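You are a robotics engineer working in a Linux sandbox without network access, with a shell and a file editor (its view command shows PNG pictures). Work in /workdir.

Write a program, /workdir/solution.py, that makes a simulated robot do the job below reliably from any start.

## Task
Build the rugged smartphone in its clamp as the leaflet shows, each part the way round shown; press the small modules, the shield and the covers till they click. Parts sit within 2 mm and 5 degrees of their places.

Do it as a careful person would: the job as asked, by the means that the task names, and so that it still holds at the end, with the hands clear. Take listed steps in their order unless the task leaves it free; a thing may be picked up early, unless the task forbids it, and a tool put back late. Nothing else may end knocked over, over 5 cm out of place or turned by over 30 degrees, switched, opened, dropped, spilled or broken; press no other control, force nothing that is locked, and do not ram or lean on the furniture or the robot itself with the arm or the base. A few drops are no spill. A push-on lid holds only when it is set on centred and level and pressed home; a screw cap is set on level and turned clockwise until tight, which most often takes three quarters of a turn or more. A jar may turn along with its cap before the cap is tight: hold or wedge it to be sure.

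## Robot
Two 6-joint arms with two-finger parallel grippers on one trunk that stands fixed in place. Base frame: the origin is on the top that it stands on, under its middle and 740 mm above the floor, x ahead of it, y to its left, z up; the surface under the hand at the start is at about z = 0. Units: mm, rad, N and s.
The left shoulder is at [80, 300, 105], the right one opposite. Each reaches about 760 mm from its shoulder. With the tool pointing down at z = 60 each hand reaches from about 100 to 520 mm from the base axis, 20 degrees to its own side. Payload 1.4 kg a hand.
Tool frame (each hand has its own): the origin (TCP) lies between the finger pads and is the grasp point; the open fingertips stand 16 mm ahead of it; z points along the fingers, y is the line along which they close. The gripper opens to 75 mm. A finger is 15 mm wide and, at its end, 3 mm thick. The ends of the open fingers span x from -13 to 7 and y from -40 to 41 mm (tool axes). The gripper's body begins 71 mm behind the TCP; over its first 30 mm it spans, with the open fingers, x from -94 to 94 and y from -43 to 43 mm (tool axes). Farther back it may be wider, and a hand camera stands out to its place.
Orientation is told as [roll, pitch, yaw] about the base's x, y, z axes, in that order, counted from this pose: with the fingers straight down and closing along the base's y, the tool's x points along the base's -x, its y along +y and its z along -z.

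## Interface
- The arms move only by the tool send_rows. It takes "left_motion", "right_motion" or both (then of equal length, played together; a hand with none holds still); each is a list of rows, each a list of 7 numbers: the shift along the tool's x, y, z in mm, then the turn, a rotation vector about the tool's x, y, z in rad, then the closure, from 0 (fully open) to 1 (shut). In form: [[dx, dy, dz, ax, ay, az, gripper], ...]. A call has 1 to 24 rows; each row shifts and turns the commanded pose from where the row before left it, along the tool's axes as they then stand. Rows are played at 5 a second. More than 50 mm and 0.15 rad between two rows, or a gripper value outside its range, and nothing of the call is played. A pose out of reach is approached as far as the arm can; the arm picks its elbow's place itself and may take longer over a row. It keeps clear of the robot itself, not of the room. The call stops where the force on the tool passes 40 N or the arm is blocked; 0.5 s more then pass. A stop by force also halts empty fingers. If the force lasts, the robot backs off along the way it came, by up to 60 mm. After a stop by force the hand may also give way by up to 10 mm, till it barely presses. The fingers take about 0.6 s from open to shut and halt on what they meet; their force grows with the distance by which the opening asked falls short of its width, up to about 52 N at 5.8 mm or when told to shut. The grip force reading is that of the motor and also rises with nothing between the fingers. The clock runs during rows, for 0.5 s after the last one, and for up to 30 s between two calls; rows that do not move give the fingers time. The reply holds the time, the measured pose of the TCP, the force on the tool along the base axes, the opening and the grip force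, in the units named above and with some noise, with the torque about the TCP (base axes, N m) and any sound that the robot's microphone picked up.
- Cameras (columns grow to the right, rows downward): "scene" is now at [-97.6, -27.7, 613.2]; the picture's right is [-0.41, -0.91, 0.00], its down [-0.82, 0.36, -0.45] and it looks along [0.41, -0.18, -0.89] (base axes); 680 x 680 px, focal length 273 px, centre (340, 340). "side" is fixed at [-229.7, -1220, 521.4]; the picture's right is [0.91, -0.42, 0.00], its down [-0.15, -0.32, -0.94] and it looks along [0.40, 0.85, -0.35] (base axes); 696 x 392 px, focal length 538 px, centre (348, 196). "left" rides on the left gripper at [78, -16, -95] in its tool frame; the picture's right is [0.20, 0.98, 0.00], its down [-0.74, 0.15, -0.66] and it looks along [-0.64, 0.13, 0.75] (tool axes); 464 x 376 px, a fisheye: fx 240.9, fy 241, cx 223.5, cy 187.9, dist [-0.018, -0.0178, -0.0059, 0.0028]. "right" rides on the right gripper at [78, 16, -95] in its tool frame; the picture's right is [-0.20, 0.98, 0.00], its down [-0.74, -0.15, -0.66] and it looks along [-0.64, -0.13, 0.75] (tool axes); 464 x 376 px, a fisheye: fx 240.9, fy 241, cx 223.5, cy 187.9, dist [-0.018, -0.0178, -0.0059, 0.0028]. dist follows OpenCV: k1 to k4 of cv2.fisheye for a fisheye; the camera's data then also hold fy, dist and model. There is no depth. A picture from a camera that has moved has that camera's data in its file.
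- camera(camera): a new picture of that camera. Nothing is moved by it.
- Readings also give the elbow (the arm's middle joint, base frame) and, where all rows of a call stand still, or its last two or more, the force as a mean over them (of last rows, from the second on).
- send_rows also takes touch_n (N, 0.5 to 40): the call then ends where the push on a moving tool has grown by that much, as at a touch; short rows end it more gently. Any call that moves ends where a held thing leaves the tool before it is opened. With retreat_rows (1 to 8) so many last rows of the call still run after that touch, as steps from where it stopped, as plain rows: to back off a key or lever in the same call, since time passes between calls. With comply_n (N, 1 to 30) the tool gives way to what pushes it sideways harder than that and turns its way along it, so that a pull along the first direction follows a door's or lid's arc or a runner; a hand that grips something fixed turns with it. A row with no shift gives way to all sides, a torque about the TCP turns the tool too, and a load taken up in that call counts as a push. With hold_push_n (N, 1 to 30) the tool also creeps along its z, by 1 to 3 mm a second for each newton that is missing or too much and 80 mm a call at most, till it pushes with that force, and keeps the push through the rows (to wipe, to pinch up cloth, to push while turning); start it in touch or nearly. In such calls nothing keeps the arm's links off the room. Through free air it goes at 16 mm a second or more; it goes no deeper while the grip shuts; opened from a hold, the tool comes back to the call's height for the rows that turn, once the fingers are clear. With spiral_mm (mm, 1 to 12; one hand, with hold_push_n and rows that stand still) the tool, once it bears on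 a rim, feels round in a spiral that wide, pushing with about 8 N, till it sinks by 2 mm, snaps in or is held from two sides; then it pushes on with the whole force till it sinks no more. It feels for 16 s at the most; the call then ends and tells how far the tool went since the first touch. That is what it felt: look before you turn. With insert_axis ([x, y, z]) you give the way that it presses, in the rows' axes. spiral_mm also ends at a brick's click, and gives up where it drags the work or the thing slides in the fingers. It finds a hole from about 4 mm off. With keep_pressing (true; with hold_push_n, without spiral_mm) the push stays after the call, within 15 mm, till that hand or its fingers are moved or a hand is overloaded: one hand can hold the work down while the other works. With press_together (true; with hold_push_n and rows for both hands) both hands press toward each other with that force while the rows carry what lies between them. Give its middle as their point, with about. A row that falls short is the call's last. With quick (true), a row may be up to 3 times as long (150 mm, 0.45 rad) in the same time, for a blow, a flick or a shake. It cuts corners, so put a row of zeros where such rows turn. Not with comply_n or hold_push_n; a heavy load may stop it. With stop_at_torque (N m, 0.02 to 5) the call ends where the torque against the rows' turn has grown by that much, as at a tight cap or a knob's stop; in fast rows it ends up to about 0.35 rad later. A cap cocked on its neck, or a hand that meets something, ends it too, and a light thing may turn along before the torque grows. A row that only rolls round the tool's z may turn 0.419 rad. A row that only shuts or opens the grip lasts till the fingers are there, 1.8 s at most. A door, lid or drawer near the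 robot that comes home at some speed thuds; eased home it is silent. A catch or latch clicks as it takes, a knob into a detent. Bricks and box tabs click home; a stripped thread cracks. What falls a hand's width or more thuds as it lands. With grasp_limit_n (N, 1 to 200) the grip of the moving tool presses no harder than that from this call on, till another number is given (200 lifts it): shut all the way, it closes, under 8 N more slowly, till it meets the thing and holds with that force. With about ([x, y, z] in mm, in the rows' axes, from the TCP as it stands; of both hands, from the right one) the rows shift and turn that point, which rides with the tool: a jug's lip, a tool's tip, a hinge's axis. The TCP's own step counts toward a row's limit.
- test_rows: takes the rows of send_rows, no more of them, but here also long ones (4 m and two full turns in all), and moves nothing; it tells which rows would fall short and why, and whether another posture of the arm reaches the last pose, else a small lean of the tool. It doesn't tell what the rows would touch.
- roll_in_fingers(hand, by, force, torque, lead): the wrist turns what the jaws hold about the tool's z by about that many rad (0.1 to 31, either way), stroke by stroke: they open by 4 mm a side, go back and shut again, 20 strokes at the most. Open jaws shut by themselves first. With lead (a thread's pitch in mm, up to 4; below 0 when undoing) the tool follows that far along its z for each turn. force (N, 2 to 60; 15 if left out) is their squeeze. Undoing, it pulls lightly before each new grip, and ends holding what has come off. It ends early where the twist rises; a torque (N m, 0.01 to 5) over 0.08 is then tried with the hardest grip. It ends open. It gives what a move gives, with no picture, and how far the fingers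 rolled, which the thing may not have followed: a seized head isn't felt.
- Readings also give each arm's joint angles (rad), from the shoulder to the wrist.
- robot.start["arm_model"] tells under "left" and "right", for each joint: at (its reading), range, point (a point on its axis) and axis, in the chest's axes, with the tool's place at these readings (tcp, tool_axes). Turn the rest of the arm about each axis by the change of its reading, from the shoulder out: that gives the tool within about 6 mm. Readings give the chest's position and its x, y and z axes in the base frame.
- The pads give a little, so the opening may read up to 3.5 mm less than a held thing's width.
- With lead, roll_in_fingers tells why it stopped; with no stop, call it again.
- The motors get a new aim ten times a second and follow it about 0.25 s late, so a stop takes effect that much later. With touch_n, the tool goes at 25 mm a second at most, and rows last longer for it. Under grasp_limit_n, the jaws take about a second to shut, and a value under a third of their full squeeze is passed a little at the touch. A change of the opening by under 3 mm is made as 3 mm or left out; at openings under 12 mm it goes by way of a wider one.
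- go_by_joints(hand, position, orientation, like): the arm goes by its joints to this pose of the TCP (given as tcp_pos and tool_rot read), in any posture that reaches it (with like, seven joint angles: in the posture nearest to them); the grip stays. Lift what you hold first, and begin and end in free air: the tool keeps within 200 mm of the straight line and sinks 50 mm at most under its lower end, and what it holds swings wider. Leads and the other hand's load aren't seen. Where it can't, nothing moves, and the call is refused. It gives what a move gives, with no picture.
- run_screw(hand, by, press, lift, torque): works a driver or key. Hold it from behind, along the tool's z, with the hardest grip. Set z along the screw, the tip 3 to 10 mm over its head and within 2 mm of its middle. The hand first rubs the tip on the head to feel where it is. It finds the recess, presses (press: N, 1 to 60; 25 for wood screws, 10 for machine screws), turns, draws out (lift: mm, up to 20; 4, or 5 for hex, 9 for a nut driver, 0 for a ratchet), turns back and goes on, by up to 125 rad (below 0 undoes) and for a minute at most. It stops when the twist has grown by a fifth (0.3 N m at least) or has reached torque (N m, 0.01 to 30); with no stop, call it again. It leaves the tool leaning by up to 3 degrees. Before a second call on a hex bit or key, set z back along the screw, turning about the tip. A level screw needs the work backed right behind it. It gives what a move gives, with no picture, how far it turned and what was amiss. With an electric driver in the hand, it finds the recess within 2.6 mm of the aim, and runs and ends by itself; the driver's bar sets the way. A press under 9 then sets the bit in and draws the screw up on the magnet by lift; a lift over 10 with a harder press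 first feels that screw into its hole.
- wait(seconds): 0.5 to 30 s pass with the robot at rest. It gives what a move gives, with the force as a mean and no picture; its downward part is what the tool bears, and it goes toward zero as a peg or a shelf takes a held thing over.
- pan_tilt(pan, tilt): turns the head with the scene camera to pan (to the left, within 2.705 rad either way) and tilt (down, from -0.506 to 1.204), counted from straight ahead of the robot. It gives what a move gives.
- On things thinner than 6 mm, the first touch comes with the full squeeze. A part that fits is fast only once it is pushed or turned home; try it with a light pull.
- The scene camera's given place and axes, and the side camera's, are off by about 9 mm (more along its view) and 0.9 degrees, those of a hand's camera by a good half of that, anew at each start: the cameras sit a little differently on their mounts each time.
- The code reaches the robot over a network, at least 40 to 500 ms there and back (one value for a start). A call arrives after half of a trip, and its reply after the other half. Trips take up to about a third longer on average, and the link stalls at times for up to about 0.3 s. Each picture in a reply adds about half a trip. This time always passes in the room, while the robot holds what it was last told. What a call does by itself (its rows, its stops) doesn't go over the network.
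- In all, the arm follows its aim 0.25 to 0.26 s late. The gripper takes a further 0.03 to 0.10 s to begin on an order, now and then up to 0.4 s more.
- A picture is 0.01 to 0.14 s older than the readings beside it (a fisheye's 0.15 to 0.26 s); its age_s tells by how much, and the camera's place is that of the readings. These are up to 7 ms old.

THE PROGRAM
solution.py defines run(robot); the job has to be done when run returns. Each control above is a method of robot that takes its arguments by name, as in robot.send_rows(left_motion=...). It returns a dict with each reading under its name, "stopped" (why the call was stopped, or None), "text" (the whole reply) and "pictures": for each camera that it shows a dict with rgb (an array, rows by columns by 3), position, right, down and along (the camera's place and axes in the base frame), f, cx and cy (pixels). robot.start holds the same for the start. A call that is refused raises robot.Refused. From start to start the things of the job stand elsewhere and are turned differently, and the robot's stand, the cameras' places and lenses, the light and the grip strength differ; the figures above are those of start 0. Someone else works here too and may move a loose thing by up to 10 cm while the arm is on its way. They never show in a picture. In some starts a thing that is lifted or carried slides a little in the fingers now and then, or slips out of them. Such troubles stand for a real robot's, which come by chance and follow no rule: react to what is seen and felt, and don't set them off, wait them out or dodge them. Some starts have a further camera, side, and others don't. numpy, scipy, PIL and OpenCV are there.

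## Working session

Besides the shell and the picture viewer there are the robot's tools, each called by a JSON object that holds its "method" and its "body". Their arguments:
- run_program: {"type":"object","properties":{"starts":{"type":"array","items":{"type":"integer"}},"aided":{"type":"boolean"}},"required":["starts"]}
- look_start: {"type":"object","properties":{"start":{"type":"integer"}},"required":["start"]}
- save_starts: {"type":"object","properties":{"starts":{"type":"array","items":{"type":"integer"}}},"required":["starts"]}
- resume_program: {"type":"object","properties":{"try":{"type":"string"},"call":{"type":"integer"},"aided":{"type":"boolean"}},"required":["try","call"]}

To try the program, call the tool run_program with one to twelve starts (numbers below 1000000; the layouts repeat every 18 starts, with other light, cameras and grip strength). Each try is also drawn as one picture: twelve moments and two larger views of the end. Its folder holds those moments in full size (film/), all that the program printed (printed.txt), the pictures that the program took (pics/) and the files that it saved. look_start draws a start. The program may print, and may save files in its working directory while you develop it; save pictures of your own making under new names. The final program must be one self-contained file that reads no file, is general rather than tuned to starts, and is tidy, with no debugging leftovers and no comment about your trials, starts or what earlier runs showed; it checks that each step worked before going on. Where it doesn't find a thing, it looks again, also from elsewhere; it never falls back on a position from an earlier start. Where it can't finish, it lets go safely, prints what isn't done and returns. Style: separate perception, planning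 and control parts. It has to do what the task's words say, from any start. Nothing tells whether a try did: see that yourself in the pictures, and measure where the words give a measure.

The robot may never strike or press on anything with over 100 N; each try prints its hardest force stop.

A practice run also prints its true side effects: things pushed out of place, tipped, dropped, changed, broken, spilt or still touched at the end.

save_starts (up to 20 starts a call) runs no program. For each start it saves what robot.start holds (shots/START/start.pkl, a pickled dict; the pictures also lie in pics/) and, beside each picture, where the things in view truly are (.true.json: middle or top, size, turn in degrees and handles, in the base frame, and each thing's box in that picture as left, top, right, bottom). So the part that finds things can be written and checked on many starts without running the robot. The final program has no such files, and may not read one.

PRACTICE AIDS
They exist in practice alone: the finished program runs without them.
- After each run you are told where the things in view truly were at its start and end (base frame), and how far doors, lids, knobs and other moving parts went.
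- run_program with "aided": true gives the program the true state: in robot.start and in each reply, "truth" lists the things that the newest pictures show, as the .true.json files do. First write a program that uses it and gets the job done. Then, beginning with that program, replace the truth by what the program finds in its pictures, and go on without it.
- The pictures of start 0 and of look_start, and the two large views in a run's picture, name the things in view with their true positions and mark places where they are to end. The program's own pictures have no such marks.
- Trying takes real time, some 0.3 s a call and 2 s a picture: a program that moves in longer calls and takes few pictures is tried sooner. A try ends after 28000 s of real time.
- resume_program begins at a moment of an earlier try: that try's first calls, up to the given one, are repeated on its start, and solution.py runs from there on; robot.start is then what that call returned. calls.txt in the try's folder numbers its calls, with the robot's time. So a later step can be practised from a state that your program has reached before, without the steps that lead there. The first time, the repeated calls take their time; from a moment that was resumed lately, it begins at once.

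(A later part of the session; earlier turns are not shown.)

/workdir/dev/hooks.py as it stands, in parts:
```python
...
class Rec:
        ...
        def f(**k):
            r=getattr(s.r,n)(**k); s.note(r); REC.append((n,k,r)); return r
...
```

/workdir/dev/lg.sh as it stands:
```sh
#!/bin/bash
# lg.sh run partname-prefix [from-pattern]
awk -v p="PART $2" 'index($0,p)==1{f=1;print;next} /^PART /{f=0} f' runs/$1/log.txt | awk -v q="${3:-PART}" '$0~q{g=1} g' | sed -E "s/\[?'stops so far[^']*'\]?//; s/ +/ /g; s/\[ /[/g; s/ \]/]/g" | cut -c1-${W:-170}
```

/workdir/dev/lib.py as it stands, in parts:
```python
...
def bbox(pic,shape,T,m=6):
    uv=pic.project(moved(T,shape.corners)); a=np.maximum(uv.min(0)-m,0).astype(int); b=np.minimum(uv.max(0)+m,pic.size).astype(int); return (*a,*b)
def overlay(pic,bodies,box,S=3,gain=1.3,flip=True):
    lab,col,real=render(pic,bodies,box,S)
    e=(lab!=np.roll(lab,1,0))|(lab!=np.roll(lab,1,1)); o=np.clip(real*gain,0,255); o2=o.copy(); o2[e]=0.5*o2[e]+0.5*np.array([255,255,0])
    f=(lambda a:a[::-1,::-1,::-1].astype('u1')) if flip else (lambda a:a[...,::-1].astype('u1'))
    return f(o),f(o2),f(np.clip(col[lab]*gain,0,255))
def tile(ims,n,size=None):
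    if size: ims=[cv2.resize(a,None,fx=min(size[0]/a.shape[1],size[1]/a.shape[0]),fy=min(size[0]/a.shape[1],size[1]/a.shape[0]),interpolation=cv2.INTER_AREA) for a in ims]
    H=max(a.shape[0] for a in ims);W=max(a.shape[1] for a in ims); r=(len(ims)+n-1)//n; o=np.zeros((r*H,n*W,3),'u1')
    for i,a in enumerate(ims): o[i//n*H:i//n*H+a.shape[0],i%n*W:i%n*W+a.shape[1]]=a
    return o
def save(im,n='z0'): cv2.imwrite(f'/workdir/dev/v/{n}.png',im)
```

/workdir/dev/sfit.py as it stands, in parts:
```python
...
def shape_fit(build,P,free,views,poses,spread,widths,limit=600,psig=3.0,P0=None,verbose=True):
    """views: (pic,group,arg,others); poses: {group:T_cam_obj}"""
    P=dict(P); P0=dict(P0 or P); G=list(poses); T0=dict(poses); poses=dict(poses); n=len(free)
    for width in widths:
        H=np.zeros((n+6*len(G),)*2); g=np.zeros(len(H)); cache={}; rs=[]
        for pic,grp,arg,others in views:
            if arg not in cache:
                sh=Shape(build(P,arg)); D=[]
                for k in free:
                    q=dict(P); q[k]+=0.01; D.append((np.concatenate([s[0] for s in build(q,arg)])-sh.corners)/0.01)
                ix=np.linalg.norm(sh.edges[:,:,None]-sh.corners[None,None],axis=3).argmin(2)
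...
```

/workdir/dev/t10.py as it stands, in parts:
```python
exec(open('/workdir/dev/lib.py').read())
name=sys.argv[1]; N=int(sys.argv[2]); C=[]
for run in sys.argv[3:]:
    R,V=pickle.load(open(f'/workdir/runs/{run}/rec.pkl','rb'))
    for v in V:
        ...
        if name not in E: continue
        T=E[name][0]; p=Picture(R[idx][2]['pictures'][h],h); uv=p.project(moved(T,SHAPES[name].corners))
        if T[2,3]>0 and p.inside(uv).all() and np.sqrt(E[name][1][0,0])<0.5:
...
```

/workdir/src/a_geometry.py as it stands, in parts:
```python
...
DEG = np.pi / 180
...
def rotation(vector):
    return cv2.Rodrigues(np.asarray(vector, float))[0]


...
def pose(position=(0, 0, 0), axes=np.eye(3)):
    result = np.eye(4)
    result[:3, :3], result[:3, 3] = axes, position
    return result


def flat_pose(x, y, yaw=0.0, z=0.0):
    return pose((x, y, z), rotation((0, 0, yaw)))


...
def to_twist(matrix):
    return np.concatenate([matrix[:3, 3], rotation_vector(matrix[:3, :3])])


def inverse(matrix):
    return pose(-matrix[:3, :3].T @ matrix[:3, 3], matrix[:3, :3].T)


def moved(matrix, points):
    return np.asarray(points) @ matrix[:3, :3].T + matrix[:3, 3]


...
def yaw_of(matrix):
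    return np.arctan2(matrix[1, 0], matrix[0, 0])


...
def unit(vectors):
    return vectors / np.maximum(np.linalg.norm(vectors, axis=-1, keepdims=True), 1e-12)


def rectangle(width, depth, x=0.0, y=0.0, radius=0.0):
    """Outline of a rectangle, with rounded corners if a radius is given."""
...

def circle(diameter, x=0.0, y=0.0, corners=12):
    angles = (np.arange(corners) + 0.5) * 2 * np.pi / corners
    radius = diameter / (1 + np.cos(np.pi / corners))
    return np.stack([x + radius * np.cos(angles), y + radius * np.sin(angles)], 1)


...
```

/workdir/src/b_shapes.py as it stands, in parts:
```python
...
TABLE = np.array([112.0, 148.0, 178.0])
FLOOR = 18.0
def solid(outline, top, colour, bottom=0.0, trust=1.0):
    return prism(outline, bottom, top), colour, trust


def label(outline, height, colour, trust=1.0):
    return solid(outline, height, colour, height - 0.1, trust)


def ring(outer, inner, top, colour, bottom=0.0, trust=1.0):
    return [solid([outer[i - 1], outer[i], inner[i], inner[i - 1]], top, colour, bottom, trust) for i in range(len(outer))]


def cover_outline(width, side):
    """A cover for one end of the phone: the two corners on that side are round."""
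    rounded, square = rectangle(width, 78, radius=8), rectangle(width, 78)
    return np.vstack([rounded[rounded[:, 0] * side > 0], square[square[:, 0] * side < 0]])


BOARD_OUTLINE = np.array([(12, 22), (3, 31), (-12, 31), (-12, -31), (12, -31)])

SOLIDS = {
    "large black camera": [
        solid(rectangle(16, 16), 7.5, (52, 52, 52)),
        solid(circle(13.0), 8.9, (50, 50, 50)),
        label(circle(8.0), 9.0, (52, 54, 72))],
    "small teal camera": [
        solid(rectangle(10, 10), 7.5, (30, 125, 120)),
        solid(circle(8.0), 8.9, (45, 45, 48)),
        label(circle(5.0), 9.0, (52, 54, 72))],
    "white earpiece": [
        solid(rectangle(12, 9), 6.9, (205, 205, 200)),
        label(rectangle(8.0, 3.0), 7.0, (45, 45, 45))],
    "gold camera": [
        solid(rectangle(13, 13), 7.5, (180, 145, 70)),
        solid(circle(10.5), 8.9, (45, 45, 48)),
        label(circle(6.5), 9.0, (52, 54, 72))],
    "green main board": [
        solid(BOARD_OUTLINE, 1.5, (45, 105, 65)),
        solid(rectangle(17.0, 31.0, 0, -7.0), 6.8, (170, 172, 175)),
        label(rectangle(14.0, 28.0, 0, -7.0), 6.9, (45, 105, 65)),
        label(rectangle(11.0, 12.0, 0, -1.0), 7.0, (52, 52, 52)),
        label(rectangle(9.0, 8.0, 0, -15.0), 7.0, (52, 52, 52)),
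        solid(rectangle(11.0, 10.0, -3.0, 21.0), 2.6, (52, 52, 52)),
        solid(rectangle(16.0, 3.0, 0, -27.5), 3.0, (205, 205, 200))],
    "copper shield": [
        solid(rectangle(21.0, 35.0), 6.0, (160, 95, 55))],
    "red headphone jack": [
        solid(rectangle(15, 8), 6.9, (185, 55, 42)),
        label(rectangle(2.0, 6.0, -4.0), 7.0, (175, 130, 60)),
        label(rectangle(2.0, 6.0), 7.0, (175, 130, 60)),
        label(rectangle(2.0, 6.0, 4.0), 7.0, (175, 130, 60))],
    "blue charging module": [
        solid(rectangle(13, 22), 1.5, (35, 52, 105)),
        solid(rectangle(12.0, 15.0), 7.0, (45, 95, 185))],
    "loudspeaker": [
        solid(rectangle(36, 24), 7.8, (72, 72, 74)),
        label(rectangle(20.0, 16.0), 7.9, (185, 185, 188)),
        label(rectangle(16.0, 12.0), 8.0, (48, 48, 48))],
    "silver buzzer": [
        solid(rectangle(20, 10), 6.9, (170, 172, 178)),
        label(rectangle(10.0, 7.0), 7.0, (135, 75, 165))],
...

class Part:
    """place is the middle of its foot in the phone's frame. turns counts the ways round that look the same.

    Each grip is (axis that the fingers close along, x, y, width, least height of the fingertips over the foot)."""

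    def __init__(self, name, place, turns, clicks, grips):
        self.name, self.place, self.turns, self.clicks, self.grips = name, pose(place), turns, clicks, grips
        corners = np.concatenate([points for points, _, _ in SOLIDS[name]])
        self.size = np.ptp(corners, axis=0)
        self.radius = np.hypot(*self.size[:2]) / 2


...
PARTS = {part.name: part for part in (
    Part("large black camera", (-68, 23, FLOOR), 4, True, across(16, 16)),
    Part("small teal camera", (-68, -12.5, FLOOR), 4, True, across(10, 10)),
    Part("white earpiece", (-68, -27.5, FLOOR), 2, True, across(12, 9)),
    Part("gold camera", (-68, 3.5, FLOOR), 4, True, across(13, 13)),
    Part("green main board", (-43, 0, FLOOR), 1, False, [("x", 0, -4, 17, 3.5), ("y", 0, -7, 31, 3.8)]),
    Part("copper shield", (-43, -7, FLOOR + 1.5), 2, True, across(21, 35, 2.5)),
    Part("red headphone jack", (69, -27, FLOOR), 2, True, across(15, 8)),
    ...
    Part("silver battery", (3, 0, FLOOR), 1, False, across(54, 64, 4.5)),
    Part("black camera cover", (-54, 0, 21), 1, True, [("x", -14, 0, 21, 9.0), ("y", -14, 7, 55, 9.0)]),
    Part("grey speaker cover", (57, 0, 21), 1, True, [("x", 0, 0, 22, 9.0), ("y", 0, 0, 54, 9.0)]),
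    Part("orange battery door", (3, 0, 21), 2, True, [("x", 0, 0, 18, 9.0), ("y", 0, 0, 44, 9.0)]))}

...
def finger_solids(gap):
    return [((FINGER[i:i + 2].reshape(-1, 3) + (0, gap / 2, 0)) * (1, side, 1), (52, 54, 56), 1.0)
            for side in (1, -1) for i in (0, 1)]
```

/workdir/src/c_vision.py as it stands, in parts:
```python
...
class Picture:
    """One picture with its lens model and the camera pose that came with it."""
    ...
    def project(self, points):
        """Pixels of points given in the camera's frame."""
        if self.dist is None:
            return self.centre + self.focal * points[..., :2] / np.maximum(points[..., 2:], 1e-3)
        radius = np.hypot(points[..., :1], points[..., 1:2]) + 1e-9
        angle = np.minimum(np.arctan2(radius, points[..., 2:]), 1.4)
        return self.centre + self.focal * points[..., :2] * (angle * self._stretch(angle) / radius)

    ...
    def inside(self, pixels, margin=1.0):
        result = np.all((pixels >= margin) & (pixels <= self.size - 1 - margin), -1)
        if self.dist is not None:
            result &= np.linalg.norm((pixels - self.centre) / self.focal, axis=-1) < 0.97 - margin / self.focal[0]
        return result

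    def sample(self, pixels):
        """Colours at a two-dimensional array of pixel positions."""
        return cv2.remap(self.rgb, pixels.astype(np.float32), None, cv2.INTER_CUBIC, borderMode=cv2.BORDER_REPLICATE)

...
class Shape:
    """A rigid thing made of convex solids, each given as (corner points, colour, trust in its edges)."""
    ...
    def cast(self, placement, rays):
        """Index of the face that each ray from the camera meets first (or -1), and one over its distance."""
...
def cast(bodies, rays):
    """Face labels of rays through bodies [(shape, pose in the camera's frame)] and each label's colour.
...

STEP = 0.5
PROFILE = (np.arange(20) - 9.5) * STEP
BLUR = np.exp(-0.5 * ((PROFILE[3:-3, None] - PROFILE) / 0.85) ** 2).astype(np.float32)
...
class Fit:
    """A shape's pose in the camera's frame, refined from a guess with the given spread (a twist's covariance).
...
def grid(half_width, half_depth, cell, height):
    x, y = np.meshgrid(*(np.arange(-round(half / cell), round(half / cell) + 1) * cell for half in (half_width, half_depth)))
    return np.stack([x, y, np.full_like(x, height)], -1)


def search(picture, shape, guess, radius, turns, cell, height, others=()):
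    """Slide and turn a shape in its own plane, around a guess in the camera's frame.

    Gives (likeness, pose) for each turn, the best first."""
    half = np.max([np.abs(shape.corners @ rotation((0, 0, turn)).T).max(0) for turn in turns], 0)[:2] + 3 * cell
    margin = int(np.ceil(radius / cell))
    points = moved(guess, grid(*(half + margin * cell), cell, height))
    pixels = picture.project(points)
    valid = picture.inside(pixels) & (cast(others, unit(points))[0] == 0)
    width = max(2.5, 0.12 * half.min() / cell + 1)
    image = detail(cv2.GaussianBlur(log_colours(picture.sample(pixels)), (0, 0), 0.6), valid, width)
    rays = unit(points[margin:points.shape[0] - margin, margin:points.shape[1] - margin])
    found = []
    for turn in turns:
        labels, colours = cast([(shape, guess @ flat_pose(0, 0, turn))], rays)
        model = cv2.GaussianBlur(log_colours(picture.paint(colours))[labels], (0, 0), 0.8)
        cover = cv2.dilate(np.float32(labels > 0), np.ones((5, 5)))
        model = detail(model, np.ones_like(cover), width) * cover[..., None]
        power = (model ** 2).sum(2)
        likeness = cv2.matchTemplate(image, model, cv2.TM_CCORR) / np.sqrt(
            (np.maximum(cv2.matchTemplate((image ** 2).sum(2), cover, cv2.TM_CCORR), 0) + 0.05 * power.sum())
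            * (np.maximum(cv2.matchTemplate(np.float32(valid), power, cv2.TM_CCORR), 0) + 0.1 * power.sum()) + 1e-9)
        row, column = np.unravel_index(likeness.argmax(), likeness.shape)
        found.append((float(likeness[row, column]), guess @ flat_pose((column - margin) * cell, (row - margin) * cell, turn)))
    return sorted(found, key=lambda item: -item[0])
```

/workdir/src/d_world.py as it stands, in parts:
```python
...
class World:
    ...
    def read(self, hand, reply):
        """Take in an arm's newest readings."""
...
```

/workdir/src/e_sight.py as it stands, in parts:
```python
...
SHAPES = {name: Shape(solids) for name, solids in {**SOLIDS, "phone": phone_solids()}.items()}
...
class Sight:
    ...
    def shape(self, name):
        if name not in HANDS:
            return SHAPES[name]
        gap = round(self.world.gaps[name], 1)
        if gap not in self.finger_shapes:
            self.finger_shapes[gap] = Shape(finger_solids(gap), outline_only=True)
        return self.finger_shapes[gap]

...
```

View /workdir/dev/v/z0.png

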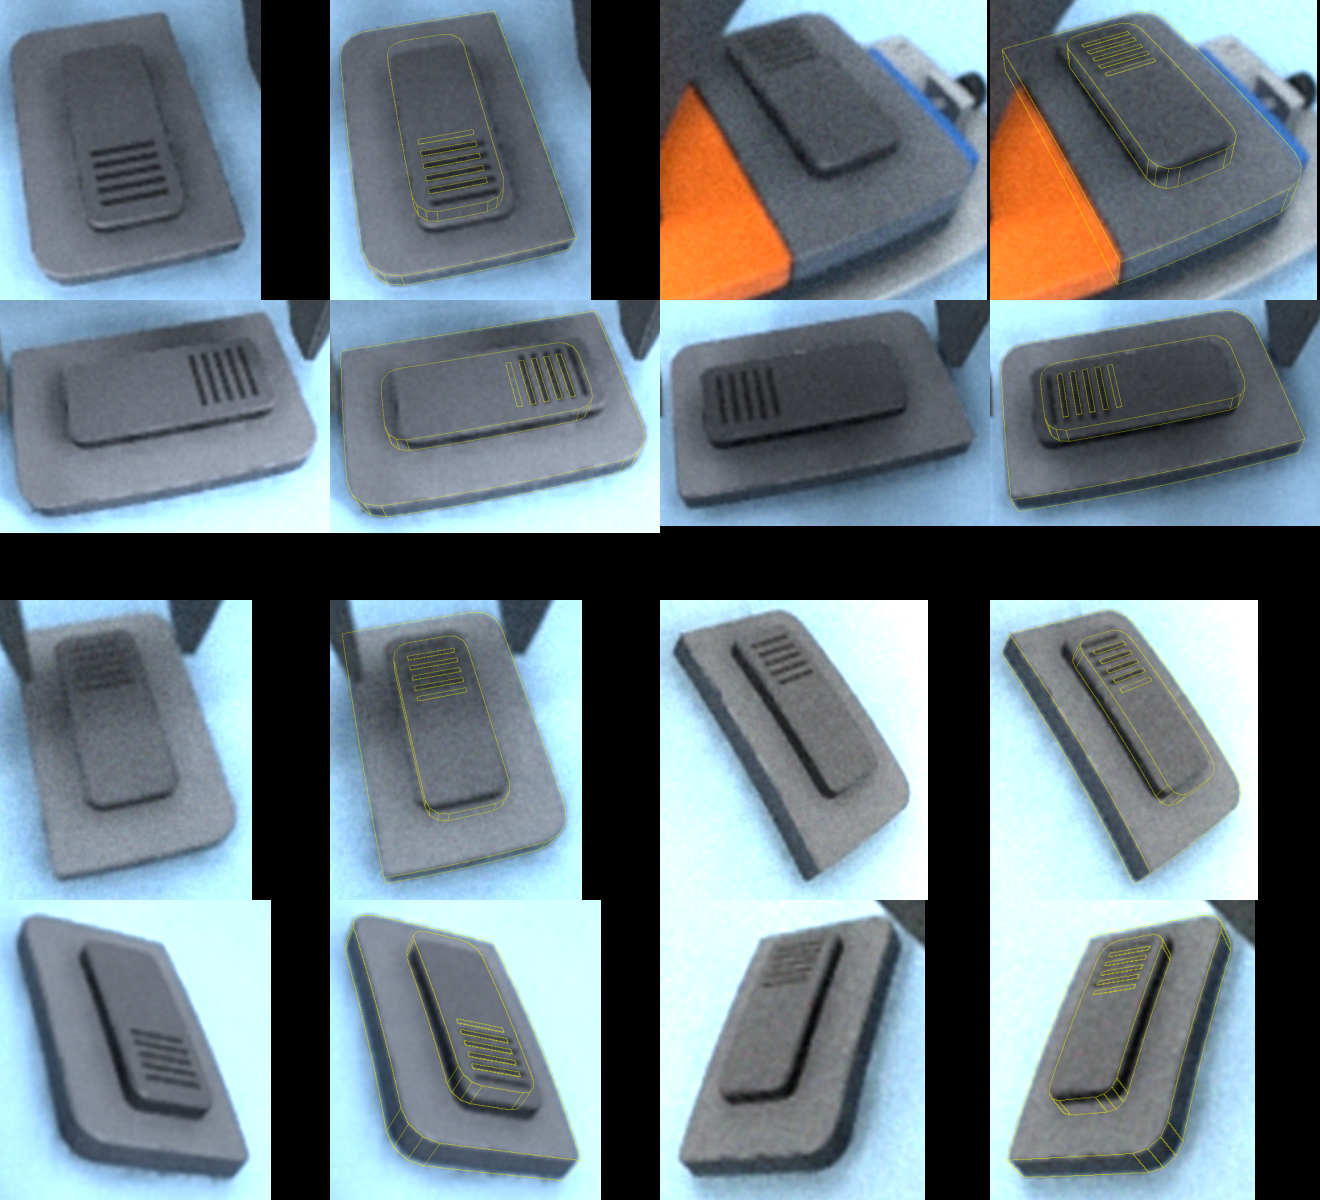

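```bash
cd /workdir && python - <<'E'
s=open('src/b_shapes.py').read()
a=s.index('def ring('); b=s.index('class Part:')
s=s[:a]+'''def marked(outline, top, colour, *marks, bottom=0.0):
    """A solid with marks, each an outline and a colour, printed one over the other on its top."""
    return [solid(outline, top, colour, bottom)] + [
        label(mark, top + 0.01 * (layer + 1), paint) for layer, (mark, paint) in enumerate(marks)]


def lens(diameter, x, y):
    return (circle(diameter, x, y), (170, 170, 172)), (circle(diameter - 3.0, x, y), (42, 45, 62))


def stripes(count, pitch, outline, colour):
    return [(outline + np.multiply(pitch, index - (count - 1) / 2), colour) for index in range(count)]


'''+s[a:s.index('BOARD_OUTLINE =')]+'''SOLIDS = {
    "large black camera": [
        solid(square(16.0), 7.5, (52, 52, 52)),
        *marked(circle(13.0), 9.0, (50, 50, 50), (circle(8.0), (52, 54, 72)))],
    "small teal camera": [
        solid(square(10.0), 7.5, (30, 125, 120)),
        *marked(circle(8.0), 9.0, (45, 45, 48), (circle(5.0), (52, 54, 72)))],
    "white earpiece": marked(rectangle(12.0, 9.0), 7.0, (205, 205, 200), (rectangle(8.0, 3.0), (45, 45, 45))),
    "gold camera": [
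        solid(square(13.0), 7.5, (180, 145, 70)),
        *marked(circle(10.5), 9.0, (45, 45, 48), (circle(6.5), (52, 54, 72)))],
    "green main board": [
        solid([(12, 22.0), (3.0, 31), (-12, 31), (-12, -31), (12, -31)], 1.5, (45, 105, 65)),
        *marked(rectangle(17.0, 31.0, 0, -7.0), 7.0, (170, 172, 175), (rectangle(14.0, 28.0, 0, -7.0), (45, 105, 65)),
                (rectangle(11.0, 12.0, 0, -1.0), (52, 52, 52)), (rectangle(9.0, 8.0, 0, -15.0), (52, 52, 52))),
        solid(rectangle(11.0, 10.0, -3.0, 21.0), 2.6, (52, 52, 52)),
        solid(rectangle(16.0, 3.0, 0, -27.5), 3.0, (205, 205, 200))],
    "copper shield": [solid(rectangle(21.0, 35.0), 6.0, (160, 95, 55))],
    "red headphone jack": marked(rectangle(15.0, 8.0), 7.0, (185, 55, 42), *stripes(3, (4.0, 0), rectangle(2.0, 6.0), (175, 130, 60))),
    "blue charging module": [
        solid(rectangle(13.0, 22.0), 1.5, (35, 52, 105)),
        solid(rectangle(12.0, 15.0), 7.0, (45, 95, 185))],
    "loudspeaker": marked(rectangle(36.0, 24.0), 8.0, (72, 72, 74), (rectangle(20.0, 16.0), (185, 185, 188)),
                          (rectangle(16.0, 12.0), (48, 48, 48))),
    "silver buzzer": marked(rectangle(20.0, 10.0), 7.0, (170, 172, 178), (rectangle(10.0, 7.0), (135, 75, 165))),
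    "yellow card reader": marked(square(16.0), 7.0, (205, 178, 55), (square(12.0), (165, 168, 175))),
    "silver battery": marked(rectangle(54.0, 64.0), 9.0, (185, 185, 187), (rectangle(53.0, 7.0, 0, 28.0), (45, 95, 185))),
    "black camera cover": [
        solid(cover_outline(56.0, 78.0, 8.0, -1), 8.0, (48, 48, 50), 0.0),
        *marked(rectangle(21.0, 55.0, -14.0, 7.0, 5.0), 14.0, (72, 73, 78),
                *lens(15.0, -14.0, 23.0), *lens(12.0, -14.0, 3.5), *lens(9.0, -14.0, -12.5))],
    "grey speaker cover": [
        solid(cover_outline(50.0, 78.0, 8.0, 1), 8.0, (92, 95, 103), 0.0),
        *marked(rectangle(24.0, 54.0, -1.0, 3.5, 4.0), 14.0, (80, 83, 90),
                *stripes(5, (0, 3.5), rectangle(15.0, 1.4, -1.0, 18.5), (45, 46, 48)))],
    "orange battery door": [
        solid(rectangle(58.0, 78.0), 8.0, (205, 100, 42), 0.0),
        solid(rectangle(18.0, 44.0, 0, 0, 4.0), 14.0, (58, 58, 58))],
}


'''+s[b:]
s=s.replace('''def cover_outline(width, side):
    """A cover for one end of the phone: the two corners on that side are round."""
    rounded, square = rectangle(width, 78, radius=8), rectangle(width, 78)
    return np.vstack([rounded[rounded[:, 0] * side > 0], square[square[:, 0] * side < 0]])''','''def cover_outline(width, depth, radius, side):
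    """A cover for one end of the phone: the two corners on that side are round."""
    rounded, sharp = rectangle(width, depth, radius=radius), rectangle(width, depth)
    return np.vstack([rounded[rounded[:, 0] * side > 0], sharp[sharp[:, 0] * side < 0]])''')
s=s.replace('(-43, -7, FLOOR + 1.5)','(-43, -7, FLOOR + 3)')
open('src/b_shapes.py','w').write(s)
s=open('src/a_geometry.py').read()
s=s.replace('def circle(','def square(width):\n    return rectangle(width, width)\n\n\ndef circle(')
open('src/a_geometry.py','w').write(s)
s=open('src/c_vision.py').read()
old="    valid = picture.inside(pixels) & (cast(others, unit(points))[0] == 0)\n"
assert old in s
s=s.replace(old,"    valid = picture.inside(pixels) & ~hidden(others, points)\n")
s=s.replace('''STEP = 0.5
''','''def hidden(bodies, points):
    """Which points in the camera's frame have one of the bodies before them."""
    flat = points.reshape(-1, 3)
    nearest = np.max([shape.cast(placement, unit(flat))[1] for shape, placement in bodies] + [np.zeros(len(flat))], 0)
    return (nearest * (np.linalg.norm(flat, axis=1) - 1.5) > 1).reshape(points.shape[:-1])


STEP = 0.5
''',1)
open('src/c_vision.py','w').write(s)
E
cat > dev/refine.py <<'E'
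# refine.py part [write]: fits the decimal literals of a part's entry in SOLIDS to the recorded views
exec(open('/workdir/dev/lib.py').read()); exec(open('/workdir/dev/sfit.py').read())
RUNS=os.environ.get('RUNS','010_start1 010_start2 010_start5 010_start9 012_start15 012_start12').split()
def gather(name,N=60):
    C=[]
    for run in RUNS:
        R,V=pickle.load(open(f'/workdir/runs/{run}/rec.pkl','rb'))
        for v in V:
            idx,h,tag,gaps,E=v[:5]
            if name not in E or tag in('pressed','touch','closed'): continue
            T,S=E[name]
            if T[2,3]<=0 or np.linalg.norm(T[:3,3])>200 or np.sqrt(S[0,0])>1: continue
            p=Picture(R[idx][2]['pictures'][h],h)
            if p.inside(p.project(moved(T,SHAPES[name].corners))).mean()<0.8: continue
            B=[(Shape(finger_solids(gaps[h]),True),E[h][0])]+[(SHAPES[n],E[n][0]) for n in E if n in SHAPES and n!=name and np.linalg.norm(E[n][0][:3,3]-T[:3,3])<(200 if n=='phone' else 90)]
            C.append((p,T,S,B,(run,idx,tag)))
        del R
    rng=np.random.default_rng(0); out=[]
    for i in rng.permutation(len(C)):
        p,T,S,B,t=C[i]; S=S+np.diag(np.square([.5,.5,.5,.006,.006,.01])); f=Fit(p,SHAPES[name],T,S,B,(4,2,1.5),300)
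        if f.support>0.5 and f.count>60: out.append((p,f.pose,T,S,B,t,f.support))
        if len(out)>=N: break
    return out
for name in [n for n in PARTS if sys.argv[1]=='all' or sys.argv[1] in n]:
    src=open('/workdir/src/b_shapes.py').read(); a=src.index('    "%s": '%name)+len(name)+8; m=re.compile(r',\n(    "|\})').search(src,a); text=src[a:m.start()]
    nums=list(re.finditer(r'-?\d+\.\d+',text)); P={i:float(x.group()) for i,x in enumerate(nums)}
    def fill(P,f='%r'):
        c=iter(range(999)); return re.sub(r'-?\d+\.\d+',lambda x:f%float(P[next(c)]),text)
    build=lambda P,arg: eval('('+fill(P)+')')
    G=gather(name); views=[(g[0],i,0,g[4]) for i,g in enumerate(G)]
    code=open('/workdir/dev/sfit.py').read().replace('T0=dict(poses);','T0={i:g[2] for i,g in enumerate(G_)};'); G_=G; exec(code)
    Q,poses=shape_fit(build,P,list(P),views,{i:g[1] for i,g in enumerate(G)},{i:g[3] for i,g in enumerate(G)},[1,.7,.5,.5,.5],limit=300,psig=0.5,verbose=False)
    sh=Shape(build(Q,0)); sup=np.mean([Fit(g[0],sh,poses[i],g[3],g[4],(1.5,),300).support for i,g in enumerate(G)])
    print(name,len(G),'support %.2f -> %.2f'%(np.mean([g[6] for g in G]),sup)); print('    ',' '.join('%.1f>%.1f'%(P[k],Q[k]) for k in P),flush=True)
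    if len(sys.argv)>2: open('/workdir/src/b_shapes.py','w').write(src[:a]+fill(Q,'%.1f')+src[m.start():])
E
cp src/b_shapes.py dev/b_shapes_v2.py; time OMP_NUM_THREADS=1 python dev/refine.py all
```

```text
large black camera 60 support 0.67 -> 0.70
     16.0>15.8 7.5>6.8 13.0>13.7 9.0>8.3 8.0>7.7
small teal camera 60 support 0.70 -> 0.73
     10.0>9.9 7.5>6.9 8.0>7.9 9.0>8.2 5.0>5.7
white earpiece 60 support 0.75 -> 0.78
     12.0>12.0 9.0>9.0 7.0>6.8 8.0>7.9 3.0>3.8
gold camera 60 support 0.70 -> 0.72
     13.0>13.0 7.5>6.5 10.5>10.8 9.0>8.0 6.5>7.4
green main board 60 support 0.66 -> 0.68
     22.0>22.1 3.0>3.2 1.5>1.5 17.0>16.8 31.0>30.8 -7.0>-7.3 7.0>7.2 14.0>13.6 28.0>27.6 -7.0>-7.0 11.0>11.8 12.0>12.9 -1.0>-1.4 9.0>10.1 8.0>8.0 -15.0>-14.9 11.0>10.0 10.0>12.0 -3.0>-3.9 21.0>20.3 2.6>2.3 16.0>16.2 3.0>3.0 -27.5>-27.4 3.0>3.0
copper shield 60 support 0.70 -> 0.73
     21.0>20.2 35.0>34.5 6.0>6.2
red headphone jack 60 support 0.73 -> 0.75
     15.0>14.9 8.0>7.8 7.0>6.5 4.0>4.0 2.0>1.9 6.0>6.1
blue charging module 60 support 0.72 -> 0.74
     13.0>13.1 22.0>22.3 1.5>1.2 12.0>12.5 15.0>14.6 7.0>6.5
loudspeaker 60 support 0.73 -> 0.77
     36.0>35.8 24.0>23.7 8.0>7.5 20.0>20.4 16.0>15.6 16.0>16.1 12.0>11.1
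silver buzzer 43 support 0.65 -> 0.68
     20.0>19.4 10.0>9.6 7.0>6.3 10.0>10.0 7.0>7.1
yellow card reader 60 support 0.77 -> 0.79
     16.0>16.1 7.0>6.1 12.0>12.1
silver battery 51 support 0.68 -> 0.72
     54.0>54.2 64.0>64.7 9.0>8.8 53.0>54.4 7.0>7.4 28.0>28.3
black camera cover 40 support 0.71 -> 0.75
     56.0>56.1 78.0>78.6 8.0>7.4 8.0>7.9 0.0>1.0 21.0>21.8 55.0>55.9 -14.0>-14.1 7.0>6.5 5.0>5.2 14.0>13.8 15.0>15.6 -14.0>-14.1 23.0>23.3 12.0>12.5 -14.0>-14.1 3.5>3.6 9.0>9.4 -14.0>-14.1 -12.5>-12.5
grey speaker cover 46 support 0.65 -> 0.72
     50.0>49.9 78.0>78.6 8.0>7.7 8.0>8.2 0.0>0.9 24.0>24.3 54.0>54.9 -1.0>-1.0 3.5>3.1 4.0>4.4 14.0>13.6 3.5>3.4 15.0>15.9 1.4>1.4 -1.0>-1.1 18.5>17.8
orange battery door 44 support 0.66 -> 0.71
     58.0>58.1 78.0>78.4 8.0>8.1 0.0>0.7 18.0>17.8 44.0>44.3 4.0>4.1 14.0>13.0
real	0m50.648s
user	0m49.759s
sys	0m0.860s
```

```bash
cd /workdir && python - <<'E'
import re
s=open('src/b_shapes.py').read()
for a,b in [('solid(square(16.0), 7.5, (52, 52, 52))','solid(square(16.0), 7.5, (52, 52, 52), 0.3)'),('solid(square(10.0), 7.5, (30, 125, 120))','solid(square(10.0), 7.5, (30, 125, 120), 0.3)'),
 ('(rectangle(8.0, 3.0), (45, 45, 45)))','(rectangle(8.0, 3.8), (45, 45, 45)), bottom=0.3)'),('solid(square(13.0), 7.5, (180, 145, 70))','solid(square(13.0), 7.5, (180, 145, 70), 0.3)'),
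 ('6.0, (160, 95, 55))','6.0, (160, 95, 55), 0.3)'),('(175, 130, 60)))','(175, 130, 60)), bottom=0.3)'),('(48, 48, 48)))','(48, 48, 48)), bottom=0.3)'),('(135, 75, 165)))','(135, 75, 165)), bottom=0.3)'),
 ('(165, 168, 175)))','(165, 168, 175)), bottom=0.3)'),('28.0), (45, 95, 185)))','28.0), (45, 95, 185)), bottom=0.3)'),
 ('*marked(circle(13.0), 9.0, (50, 50, 50), (circle(8.0), (52, 54, 72)))','*marked(circle(13.5), 9.0, (50, 50, 50), (circle(8.0), (52, 54, 72)), bottom=5)'),
 ('(circle(5.0), (52, 54, 72)))','(circle(5.6), (52, 54, 72)), bottom=5)'),('(circle(6.5), (52, 54, 72)))','(circle(7.3), (52, 54, 72)), bottom=5)'),
 ('self.size = np.ptp(corners, axis=0)','self.size = np.r_[np.ptp(corners[:, :2], axis=0), corners[:, 2].max()]'),
 ('("x", 0, 0, 22, 9.0), ("y", 0, 0, 54, 9.0)','("x", -1, 0, 24, 9.5), ("y", 0, 3, 55, 9.5)'),('("x", -14, 0, 21, 9.0), ("y", -14, 7, 55, 9.0)','("x", -14, 0, 22, 9.5), ("y", -14, 6.5, 56, 9.5)'),
 ('("x", 0, 0, 18, 9.0), ("y", 0, 0, 44, 9.0)','("x", 0, 0, 18, 9.5), ("y", 0, 0, 44, 9.5)')]:
    assert a in s,a; s=s.replace(a,b)
open('src/b_shapes.py','w').write(s)
s=open('dev/refine.py').read()
s=s.replace("""            C.append((p,T,S,B,(run,idx,tag)))""","""            rel=inverse(E['phone'][0]@PARTS[name].place)@T; seated=False
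            done=[u[0] for u in V if u[2]=='released' and np.linalg.norm((inverse(u[4]['phone'][0]@PARTS[name].place)@u[4][name][0])[:3,3])<3] if name in V[-1][4] else []
            if done and idx>=done[0]:
                if run=='012_start15' and name in('green main board','copper shield') and idx>240: continue
                if not PARTS[name].clicks and run=='012_start12' and 'batt' in name: continue
                T=E['phone'][0]@PARTS[name].place@flat_pose(0,0,np.round(yaw_of(rel)/(np.pi/2))*np.pi/2); S=np.diag(np.square([.25,.25,.15,.003,.003,.01])); seated=True
            else:
                e=inverse(T)[:3,3]; S=S+np.diag(np.square([.5,.5,.5,.006,.006,.01])); S[:3,:3]+=np.outer(unit(e),unit(e))*2
            C.append((p,T,S,B,(run,idx,tag,seated)))""")
s=s.replace("S=S+np.diag(np.square([.5,.5,.5,.006,.006,.01])); f=","f=").replace("for i in rng.permutation(len(C)):","for i in sorted(rng.permutation(len(C)),key=lambda i:-(C[i][4][3] and i%1==0)):").replace("        p,T,S,B,t=C[i]; ","        p,T,S,B,t=C[i]\n        if t[3] and sum(o[5][3] for o in out)>=N*0.5: continue\n        ").replace("N=60","N=80")
s=s.replace("print(name,len(G),","print(name,len(G),sum(g[5][3] for g in G),'seated off',np.mean([to_twist(inverse(E0)@poses[i])[:3] for i,g in enumerate(G) if g[5][3] for E0 in [g[2]]] or [np.zeros(3)],0),")
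open('dev/refine.py','w').write(s)
E
time OMP_NUM_THREADS=1 python dev/refine.py all
```

```text
Traceback (most recent call last):
  File "/workdir/dev/refine.py", line 40, in <module>
    G=gather(name); views=[(g[0],i,0,g[4]) for i,g in enumerate(G)]
  File "/workdir/dev/refine.py", line 27, in gather
    for i in sorted(rng.permutation(len(C)),key=lambda i:-(C[i][4][3] and i%1==0)):
             ~~~~~~^^^^^^^^^^^^^^^^^^^^^^^^^^^^^^^^^^^^^^^^^^^^^^^^^^^^^^^^^^^^^^^
  File "/workdir/dev/refine.py", line 27, in <lambda>
    for i in sorted(rng.permutation(len(C)),key=lambda i:-(C[i][4][3] and i%1==0)):
                                                         ^^^^^^^^^^^^^^^^^^^^^^^^
TypeError: The numpy boolean negative, the `-` operator, is not supported, use the `~` operator or the logical_not function instead.

real	0m0.881s
user	0m0.647s
sys	0m0.232s
```

```bash
cd /workdir && sed -i 's/key=lambda i:-(C\[i\]\[4\]\[3\] and i%1==0)/key=lambda i:not C[i][4][3]/' dev/refine.py; time OMP_NUM_THREADS=1 python dev/refine.py all
```

```text
large black camera 80 40 seated off [ 0.03 -0.18  0.01] support 0.68 -> 0.70
     16.0>15.8 7.5>7.5 0.3>1.1 13.5>13.8 9.0>9.1 8.0>7.8
small teal camera 80 40 seated off [-0.19 -0.1   0.01] support 0.71 -> 0.73
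     10.0>9.9 7.5>7.6 0.3>1.0 8.0>7.8 9.0>8.9 5.6>6.0
white earpiece 78 28 seated off [0.17 0.06 0.02] support 0.77 -> 0.78
     12.0>12.0 9.0>9.0 7.0>7.2 8.0>7.8 3.8>3.8 0.3>0.7
gold camera 80 40 seated off [-0.21 -0.1   0.02] support 0.70 -> 0.72
     13.0>13.0 7.5>7.6 0.3>1.4 10.5>10.8 9.0>9.0 7.3>8.1
green main board 60 12 seated off [-0.11 -0.48  0.01] support 0.70 -> 0.74
     22.0>22.1 3.0>3.2 1.5>1.5 17.0>16.7 31.0>30.8 -7.0>-7.2 7.0>7.2 14.0>13.7 28.0>27.6 -7.0>-6.9 11.0>11.9 12.0>13.0 -1.0>-1.2 9.0>10.1 8.0>8.0 -15.0>-14.8 11.0>10.0 10.0>12.0 -3.0>-4.0 21.0>20.2 2.6>2.7 16.0>16.0 3.0>3.0 -27.5>-27.2 3.0>3.1
copper shield 57 12 seated off [ 0.27  0.15 -0.02] support 0.70 -> 0.72
     21.0>20.2 35.0>34.5 6.0>5.8 0.3>-0.3
red headphone jack 80 40 seated off [-0.05  0.15  0.01] support 0.73 -> 0.74
     15.0>14.9 8.0>7.9 7.0>7.1 4.0>4.0 2.0>1.8 6.0>6.0 0.3>0.8
blue charging module 80 35 seated off [ 0.1  -0.05  0.01] support 0.71 -> 0.73
     13.0>13.1 22.0>22.3 1.5>1.3 12.0>12.5 15.0>14.6 7.0>6.5
loudspeaker 73 28 seated off [0.   0.05 0.03] support 0.73 -> 0.77
     36.0>35.7 24.0>23.7 8.0>8.3 20.0>20.4 16.0>15.5 16.0>16.0 12.0>11.0 0.3>0.9
silver buzzer 45 8 seated off [-0.11  0.16 -0.  ] support 0.65 -> 0.68
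     20.0>19.4 10.0>9.5 7.0>6.6 10.0>10.0 7.0>7.1 0.3>0.6
yellow card reader 80 18 seated off [0.16 0.18 0.02] support 0.78 -> 0.79
     16.0>16.0 7.0>6.9 12.0>12.1 0.3>1.0
silver battery 50 9 seated off [ 0.16 -0.3  -0.06] support 0.68 -> 0.72
     54.0>54.2 64.0>64.7 9.0>8.8 53.0>54.4 7.0>7.4 28.0>28.3 0.3>0.0
black camera cover 40 7 seated off [-0.21 -0.22  0.11] support 0.71 -> 0.74
     56.0>56.1 78.0>78.5 8.0>7.4 8.0>8.2 0.0>1.4 21.0>21.8 55.0>55.7 -14.0>-14.2 7.0>6.5 5.0>5.1 14.0>14.2 15.0>15.5 -14.0>-14.1 23.0>23.2 12.0>12.5 -14.0>-14.1 3.5>3.6 9.0>9.4 -14.0>-14.1 -12.5>-12.5
grey speaker cover 46 9 seated off [ 0.38 -0.19 -0.  ] support 0.65 -> 0.72
     50.0>49.6 78.0>78.3 8.0>7.6 8.0>8.2 0.0>0.9 24.0>24.2 54.0>54.7 -1.0>-1.0 3.5>3.1 4.0>4.3 14.0>13.6 3.5>3.4 15.0>15.9 1.4>1.4 -1.0>-1.0 18.5>17.7
orange battery door 44 2 seated off [-0.6   0.21  0.14] support 0.66 -> 0.71
     58.0>58.0 78.0>78.3 8.0>8.3 0.0>0.9 18.0>17.8 44.0>44.2 4.0>4.0 14.0>13.1
real	0m55.750s
user	0m54.941s
sys	0m0.800s
```

```bash
cd /workdir && OMP_NUM_THREADS=1 python dev/refine.py all write > /dev/null; W=220 dev/lg.sh 012_start12 'silver buz' | sed -n 21,32p; cat > dev/t11.py <<'E'
exec(open('/workdir/dev/lib.py').read())
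for run in ['010_start1','010_start5']:
    R,V=pickle.load(open(f'runs/{run}/rec.pkl','rb')); last=None
    for i,(m,k,r) in enumerate(R):
        for t in r.get('truth') or []:
            if t['name']=='leaflet':
                c=(t['centre'],t['yaw'])
                if last and c!=last[1]:
                    print(run,last,i,c)
                    for j in range(last[0],i+1):
                        if R[j][0]=='send_rows':
                            h='left' if 'left_motion' in R[j][1] else 'right'; print('   ',j,h,len(R[j][1][h+'_motion']),R[j][2][h+'_tcp_pos'],R[j][2][h+'_tool_rot'],R[j][2][h+'_contact_force'])
                last=(i,c)
ims=[]
for name in PARTS:
    acc=0;n=0; part=PARTS[name]; hw=part.size[:2].max()/2+3; g=grid(hw,hw,hw/80,part.size[2])
    for run in ['010_start1','010_start2','010_start5','010_start9']:
        R,V=pickle.load(open(f'runs/{run}/rec.pkl','rb'))
        for idx,h,tag,gaps,E in V:
            if tag!=name: continue
            p=Picture(R[idx][2]['pictures'][h],h); f=Fit(p,SHAPES[name],E[name][0],[.5,.5,.1,.003,.003,.02],[(Shape(finger_solids(gaps[h]),True),E[h][0])])
            if f.support<0.55: continue
            pts=moved(f.pose,g); ok=~hidden([(Shape(finger_solids(gaps[h]),True),E[h][0])],pts); acc=acc+p.sample(p.project(pts))*(TABLE/p.table_colour)*ok[...,None]; n=n+ok[...,None]
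    ims.append(np.clip(acc/np.maximum(n,1)*1.3,0,255)[::-1,:,::-1].astype('u1'))
save(tile([cv2.resize(a,(240,240)) for a in ims],5))
E
OMP_NUM_THREADS=1 python dev/t11.py
```

```text
settled True (np.float64(0.7798194497250219), np.float64(0.18380018272788234), np.float64(0.005231333194801322))
 r t519.8 n1 [0. 0. 0.] {'grasp_limit_n': 35} tip [473.88 20.97 9.35] F [-1.9, -1.7, -0.6] gap 0.0 30.0 
look right closed 448
 fit phone sup 0.49 n 935 sur 6.4 
 fit right sup 0.41 n 196 sur 148.7 REJECTED
 fit silver buzzer sup 0.46 n 160 sur 0.7 
 r t520.8 n1 [6.83 1.15 -22.08] tip [474.74 22.74 32.51] F [-2.3, -1.2, -1.0] gap 0.0 30.1 
look right lifted 450
 fit phone sup 0.52 n 942 sur 20.6 
 fit right sup 0.41 n 207 sur 167.3 REJECTED
 fit silver buzzer sup 0.10 n 159 sur 1.2 REJECTED
INHAND [0.44 0.86 -0.59 0.01 -0. 0.02] tip in part [-1.33 -0.29 10.07] gap 0.0 20
010_start1 (22, ([524.0, 0.0, 133.0], -90.0)) 23 ([531.0, 0.0, 133.0], -92.0)
    23 left 1 [377.7, 206.6, 31.0] [0.012, -0.023, 0.45] [-0.8, 1.0, 1.9]
010_start5 (37, ([562.0, 24.0, 133.0], -91.0)) 38 ([563.0, 24.0, 133.0], -92.0)
    38 left 17 [431.1, 229.4, 35.8] [-0.031, -0.019, -0.11] [5.3, -1.4, 2.2]
```

View /workdir/dev/v/z0.png

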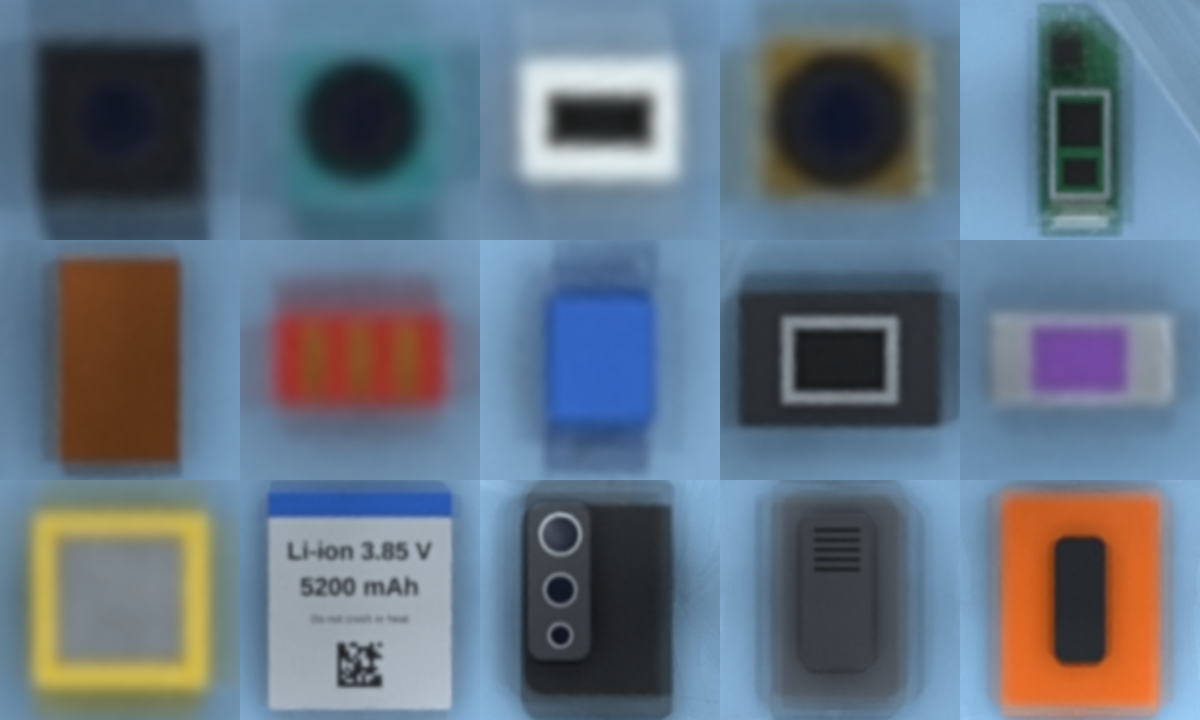

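```bash
cd /workdir && cat > dev/t12.py <<'E'
exec(open('/workdir/dev/lib.py').read()); import json
def slab(lean,L=297,x0=-96):
    T=pose((x0,0,0),rotation((0,lean*DEG,0))); return Shape([(moved(T,np.array([(x,y,z) for x in(0,3) for y in(-210,210) for z in(0,L)],float)),(230,230,230),1)])
ims=[]
for s in range(18):
    st=pickle.load(open(f'/workdir/shots/{s}/start.pkl','rb'))
    if 'side' not in st['pictures'] or len(ims)>=4: continue
    L=[t for t in json.load(open(f'/workdir/shots/{s}/pics/000_scene.true.json'))['things'] if t['name']=='leaflet'][0]; T=flat_pose(*L['centre'][:2],(L['yaw']+90)*DEG); print(s,L['size'])
    for c in ('side','scene'):
        p=Picture(st['pictures'][c]); A=inverse(p.pose)@T; b=bbox(p,slab(36,328),A,25); o=overlay(p,[(slab(26.8),A)],b,3)[1].copy(); o2=overlay(p,[(slab(36,328),A)],b,3)[1]; m=(o!=o2).any(2)&(o2[...,1].astype(int)-o2[...,0]>90); o[m]=(0,0,255); ims.append(o[::-1,::-1])
save(tile(ims,2,(640,480)))
E
OMP_NUM_THREADS=1 python dev/t12.py
```

```text
0 [420.0, 193.0, 265.0]
1 [420.0, 193.0, 265.0]
```

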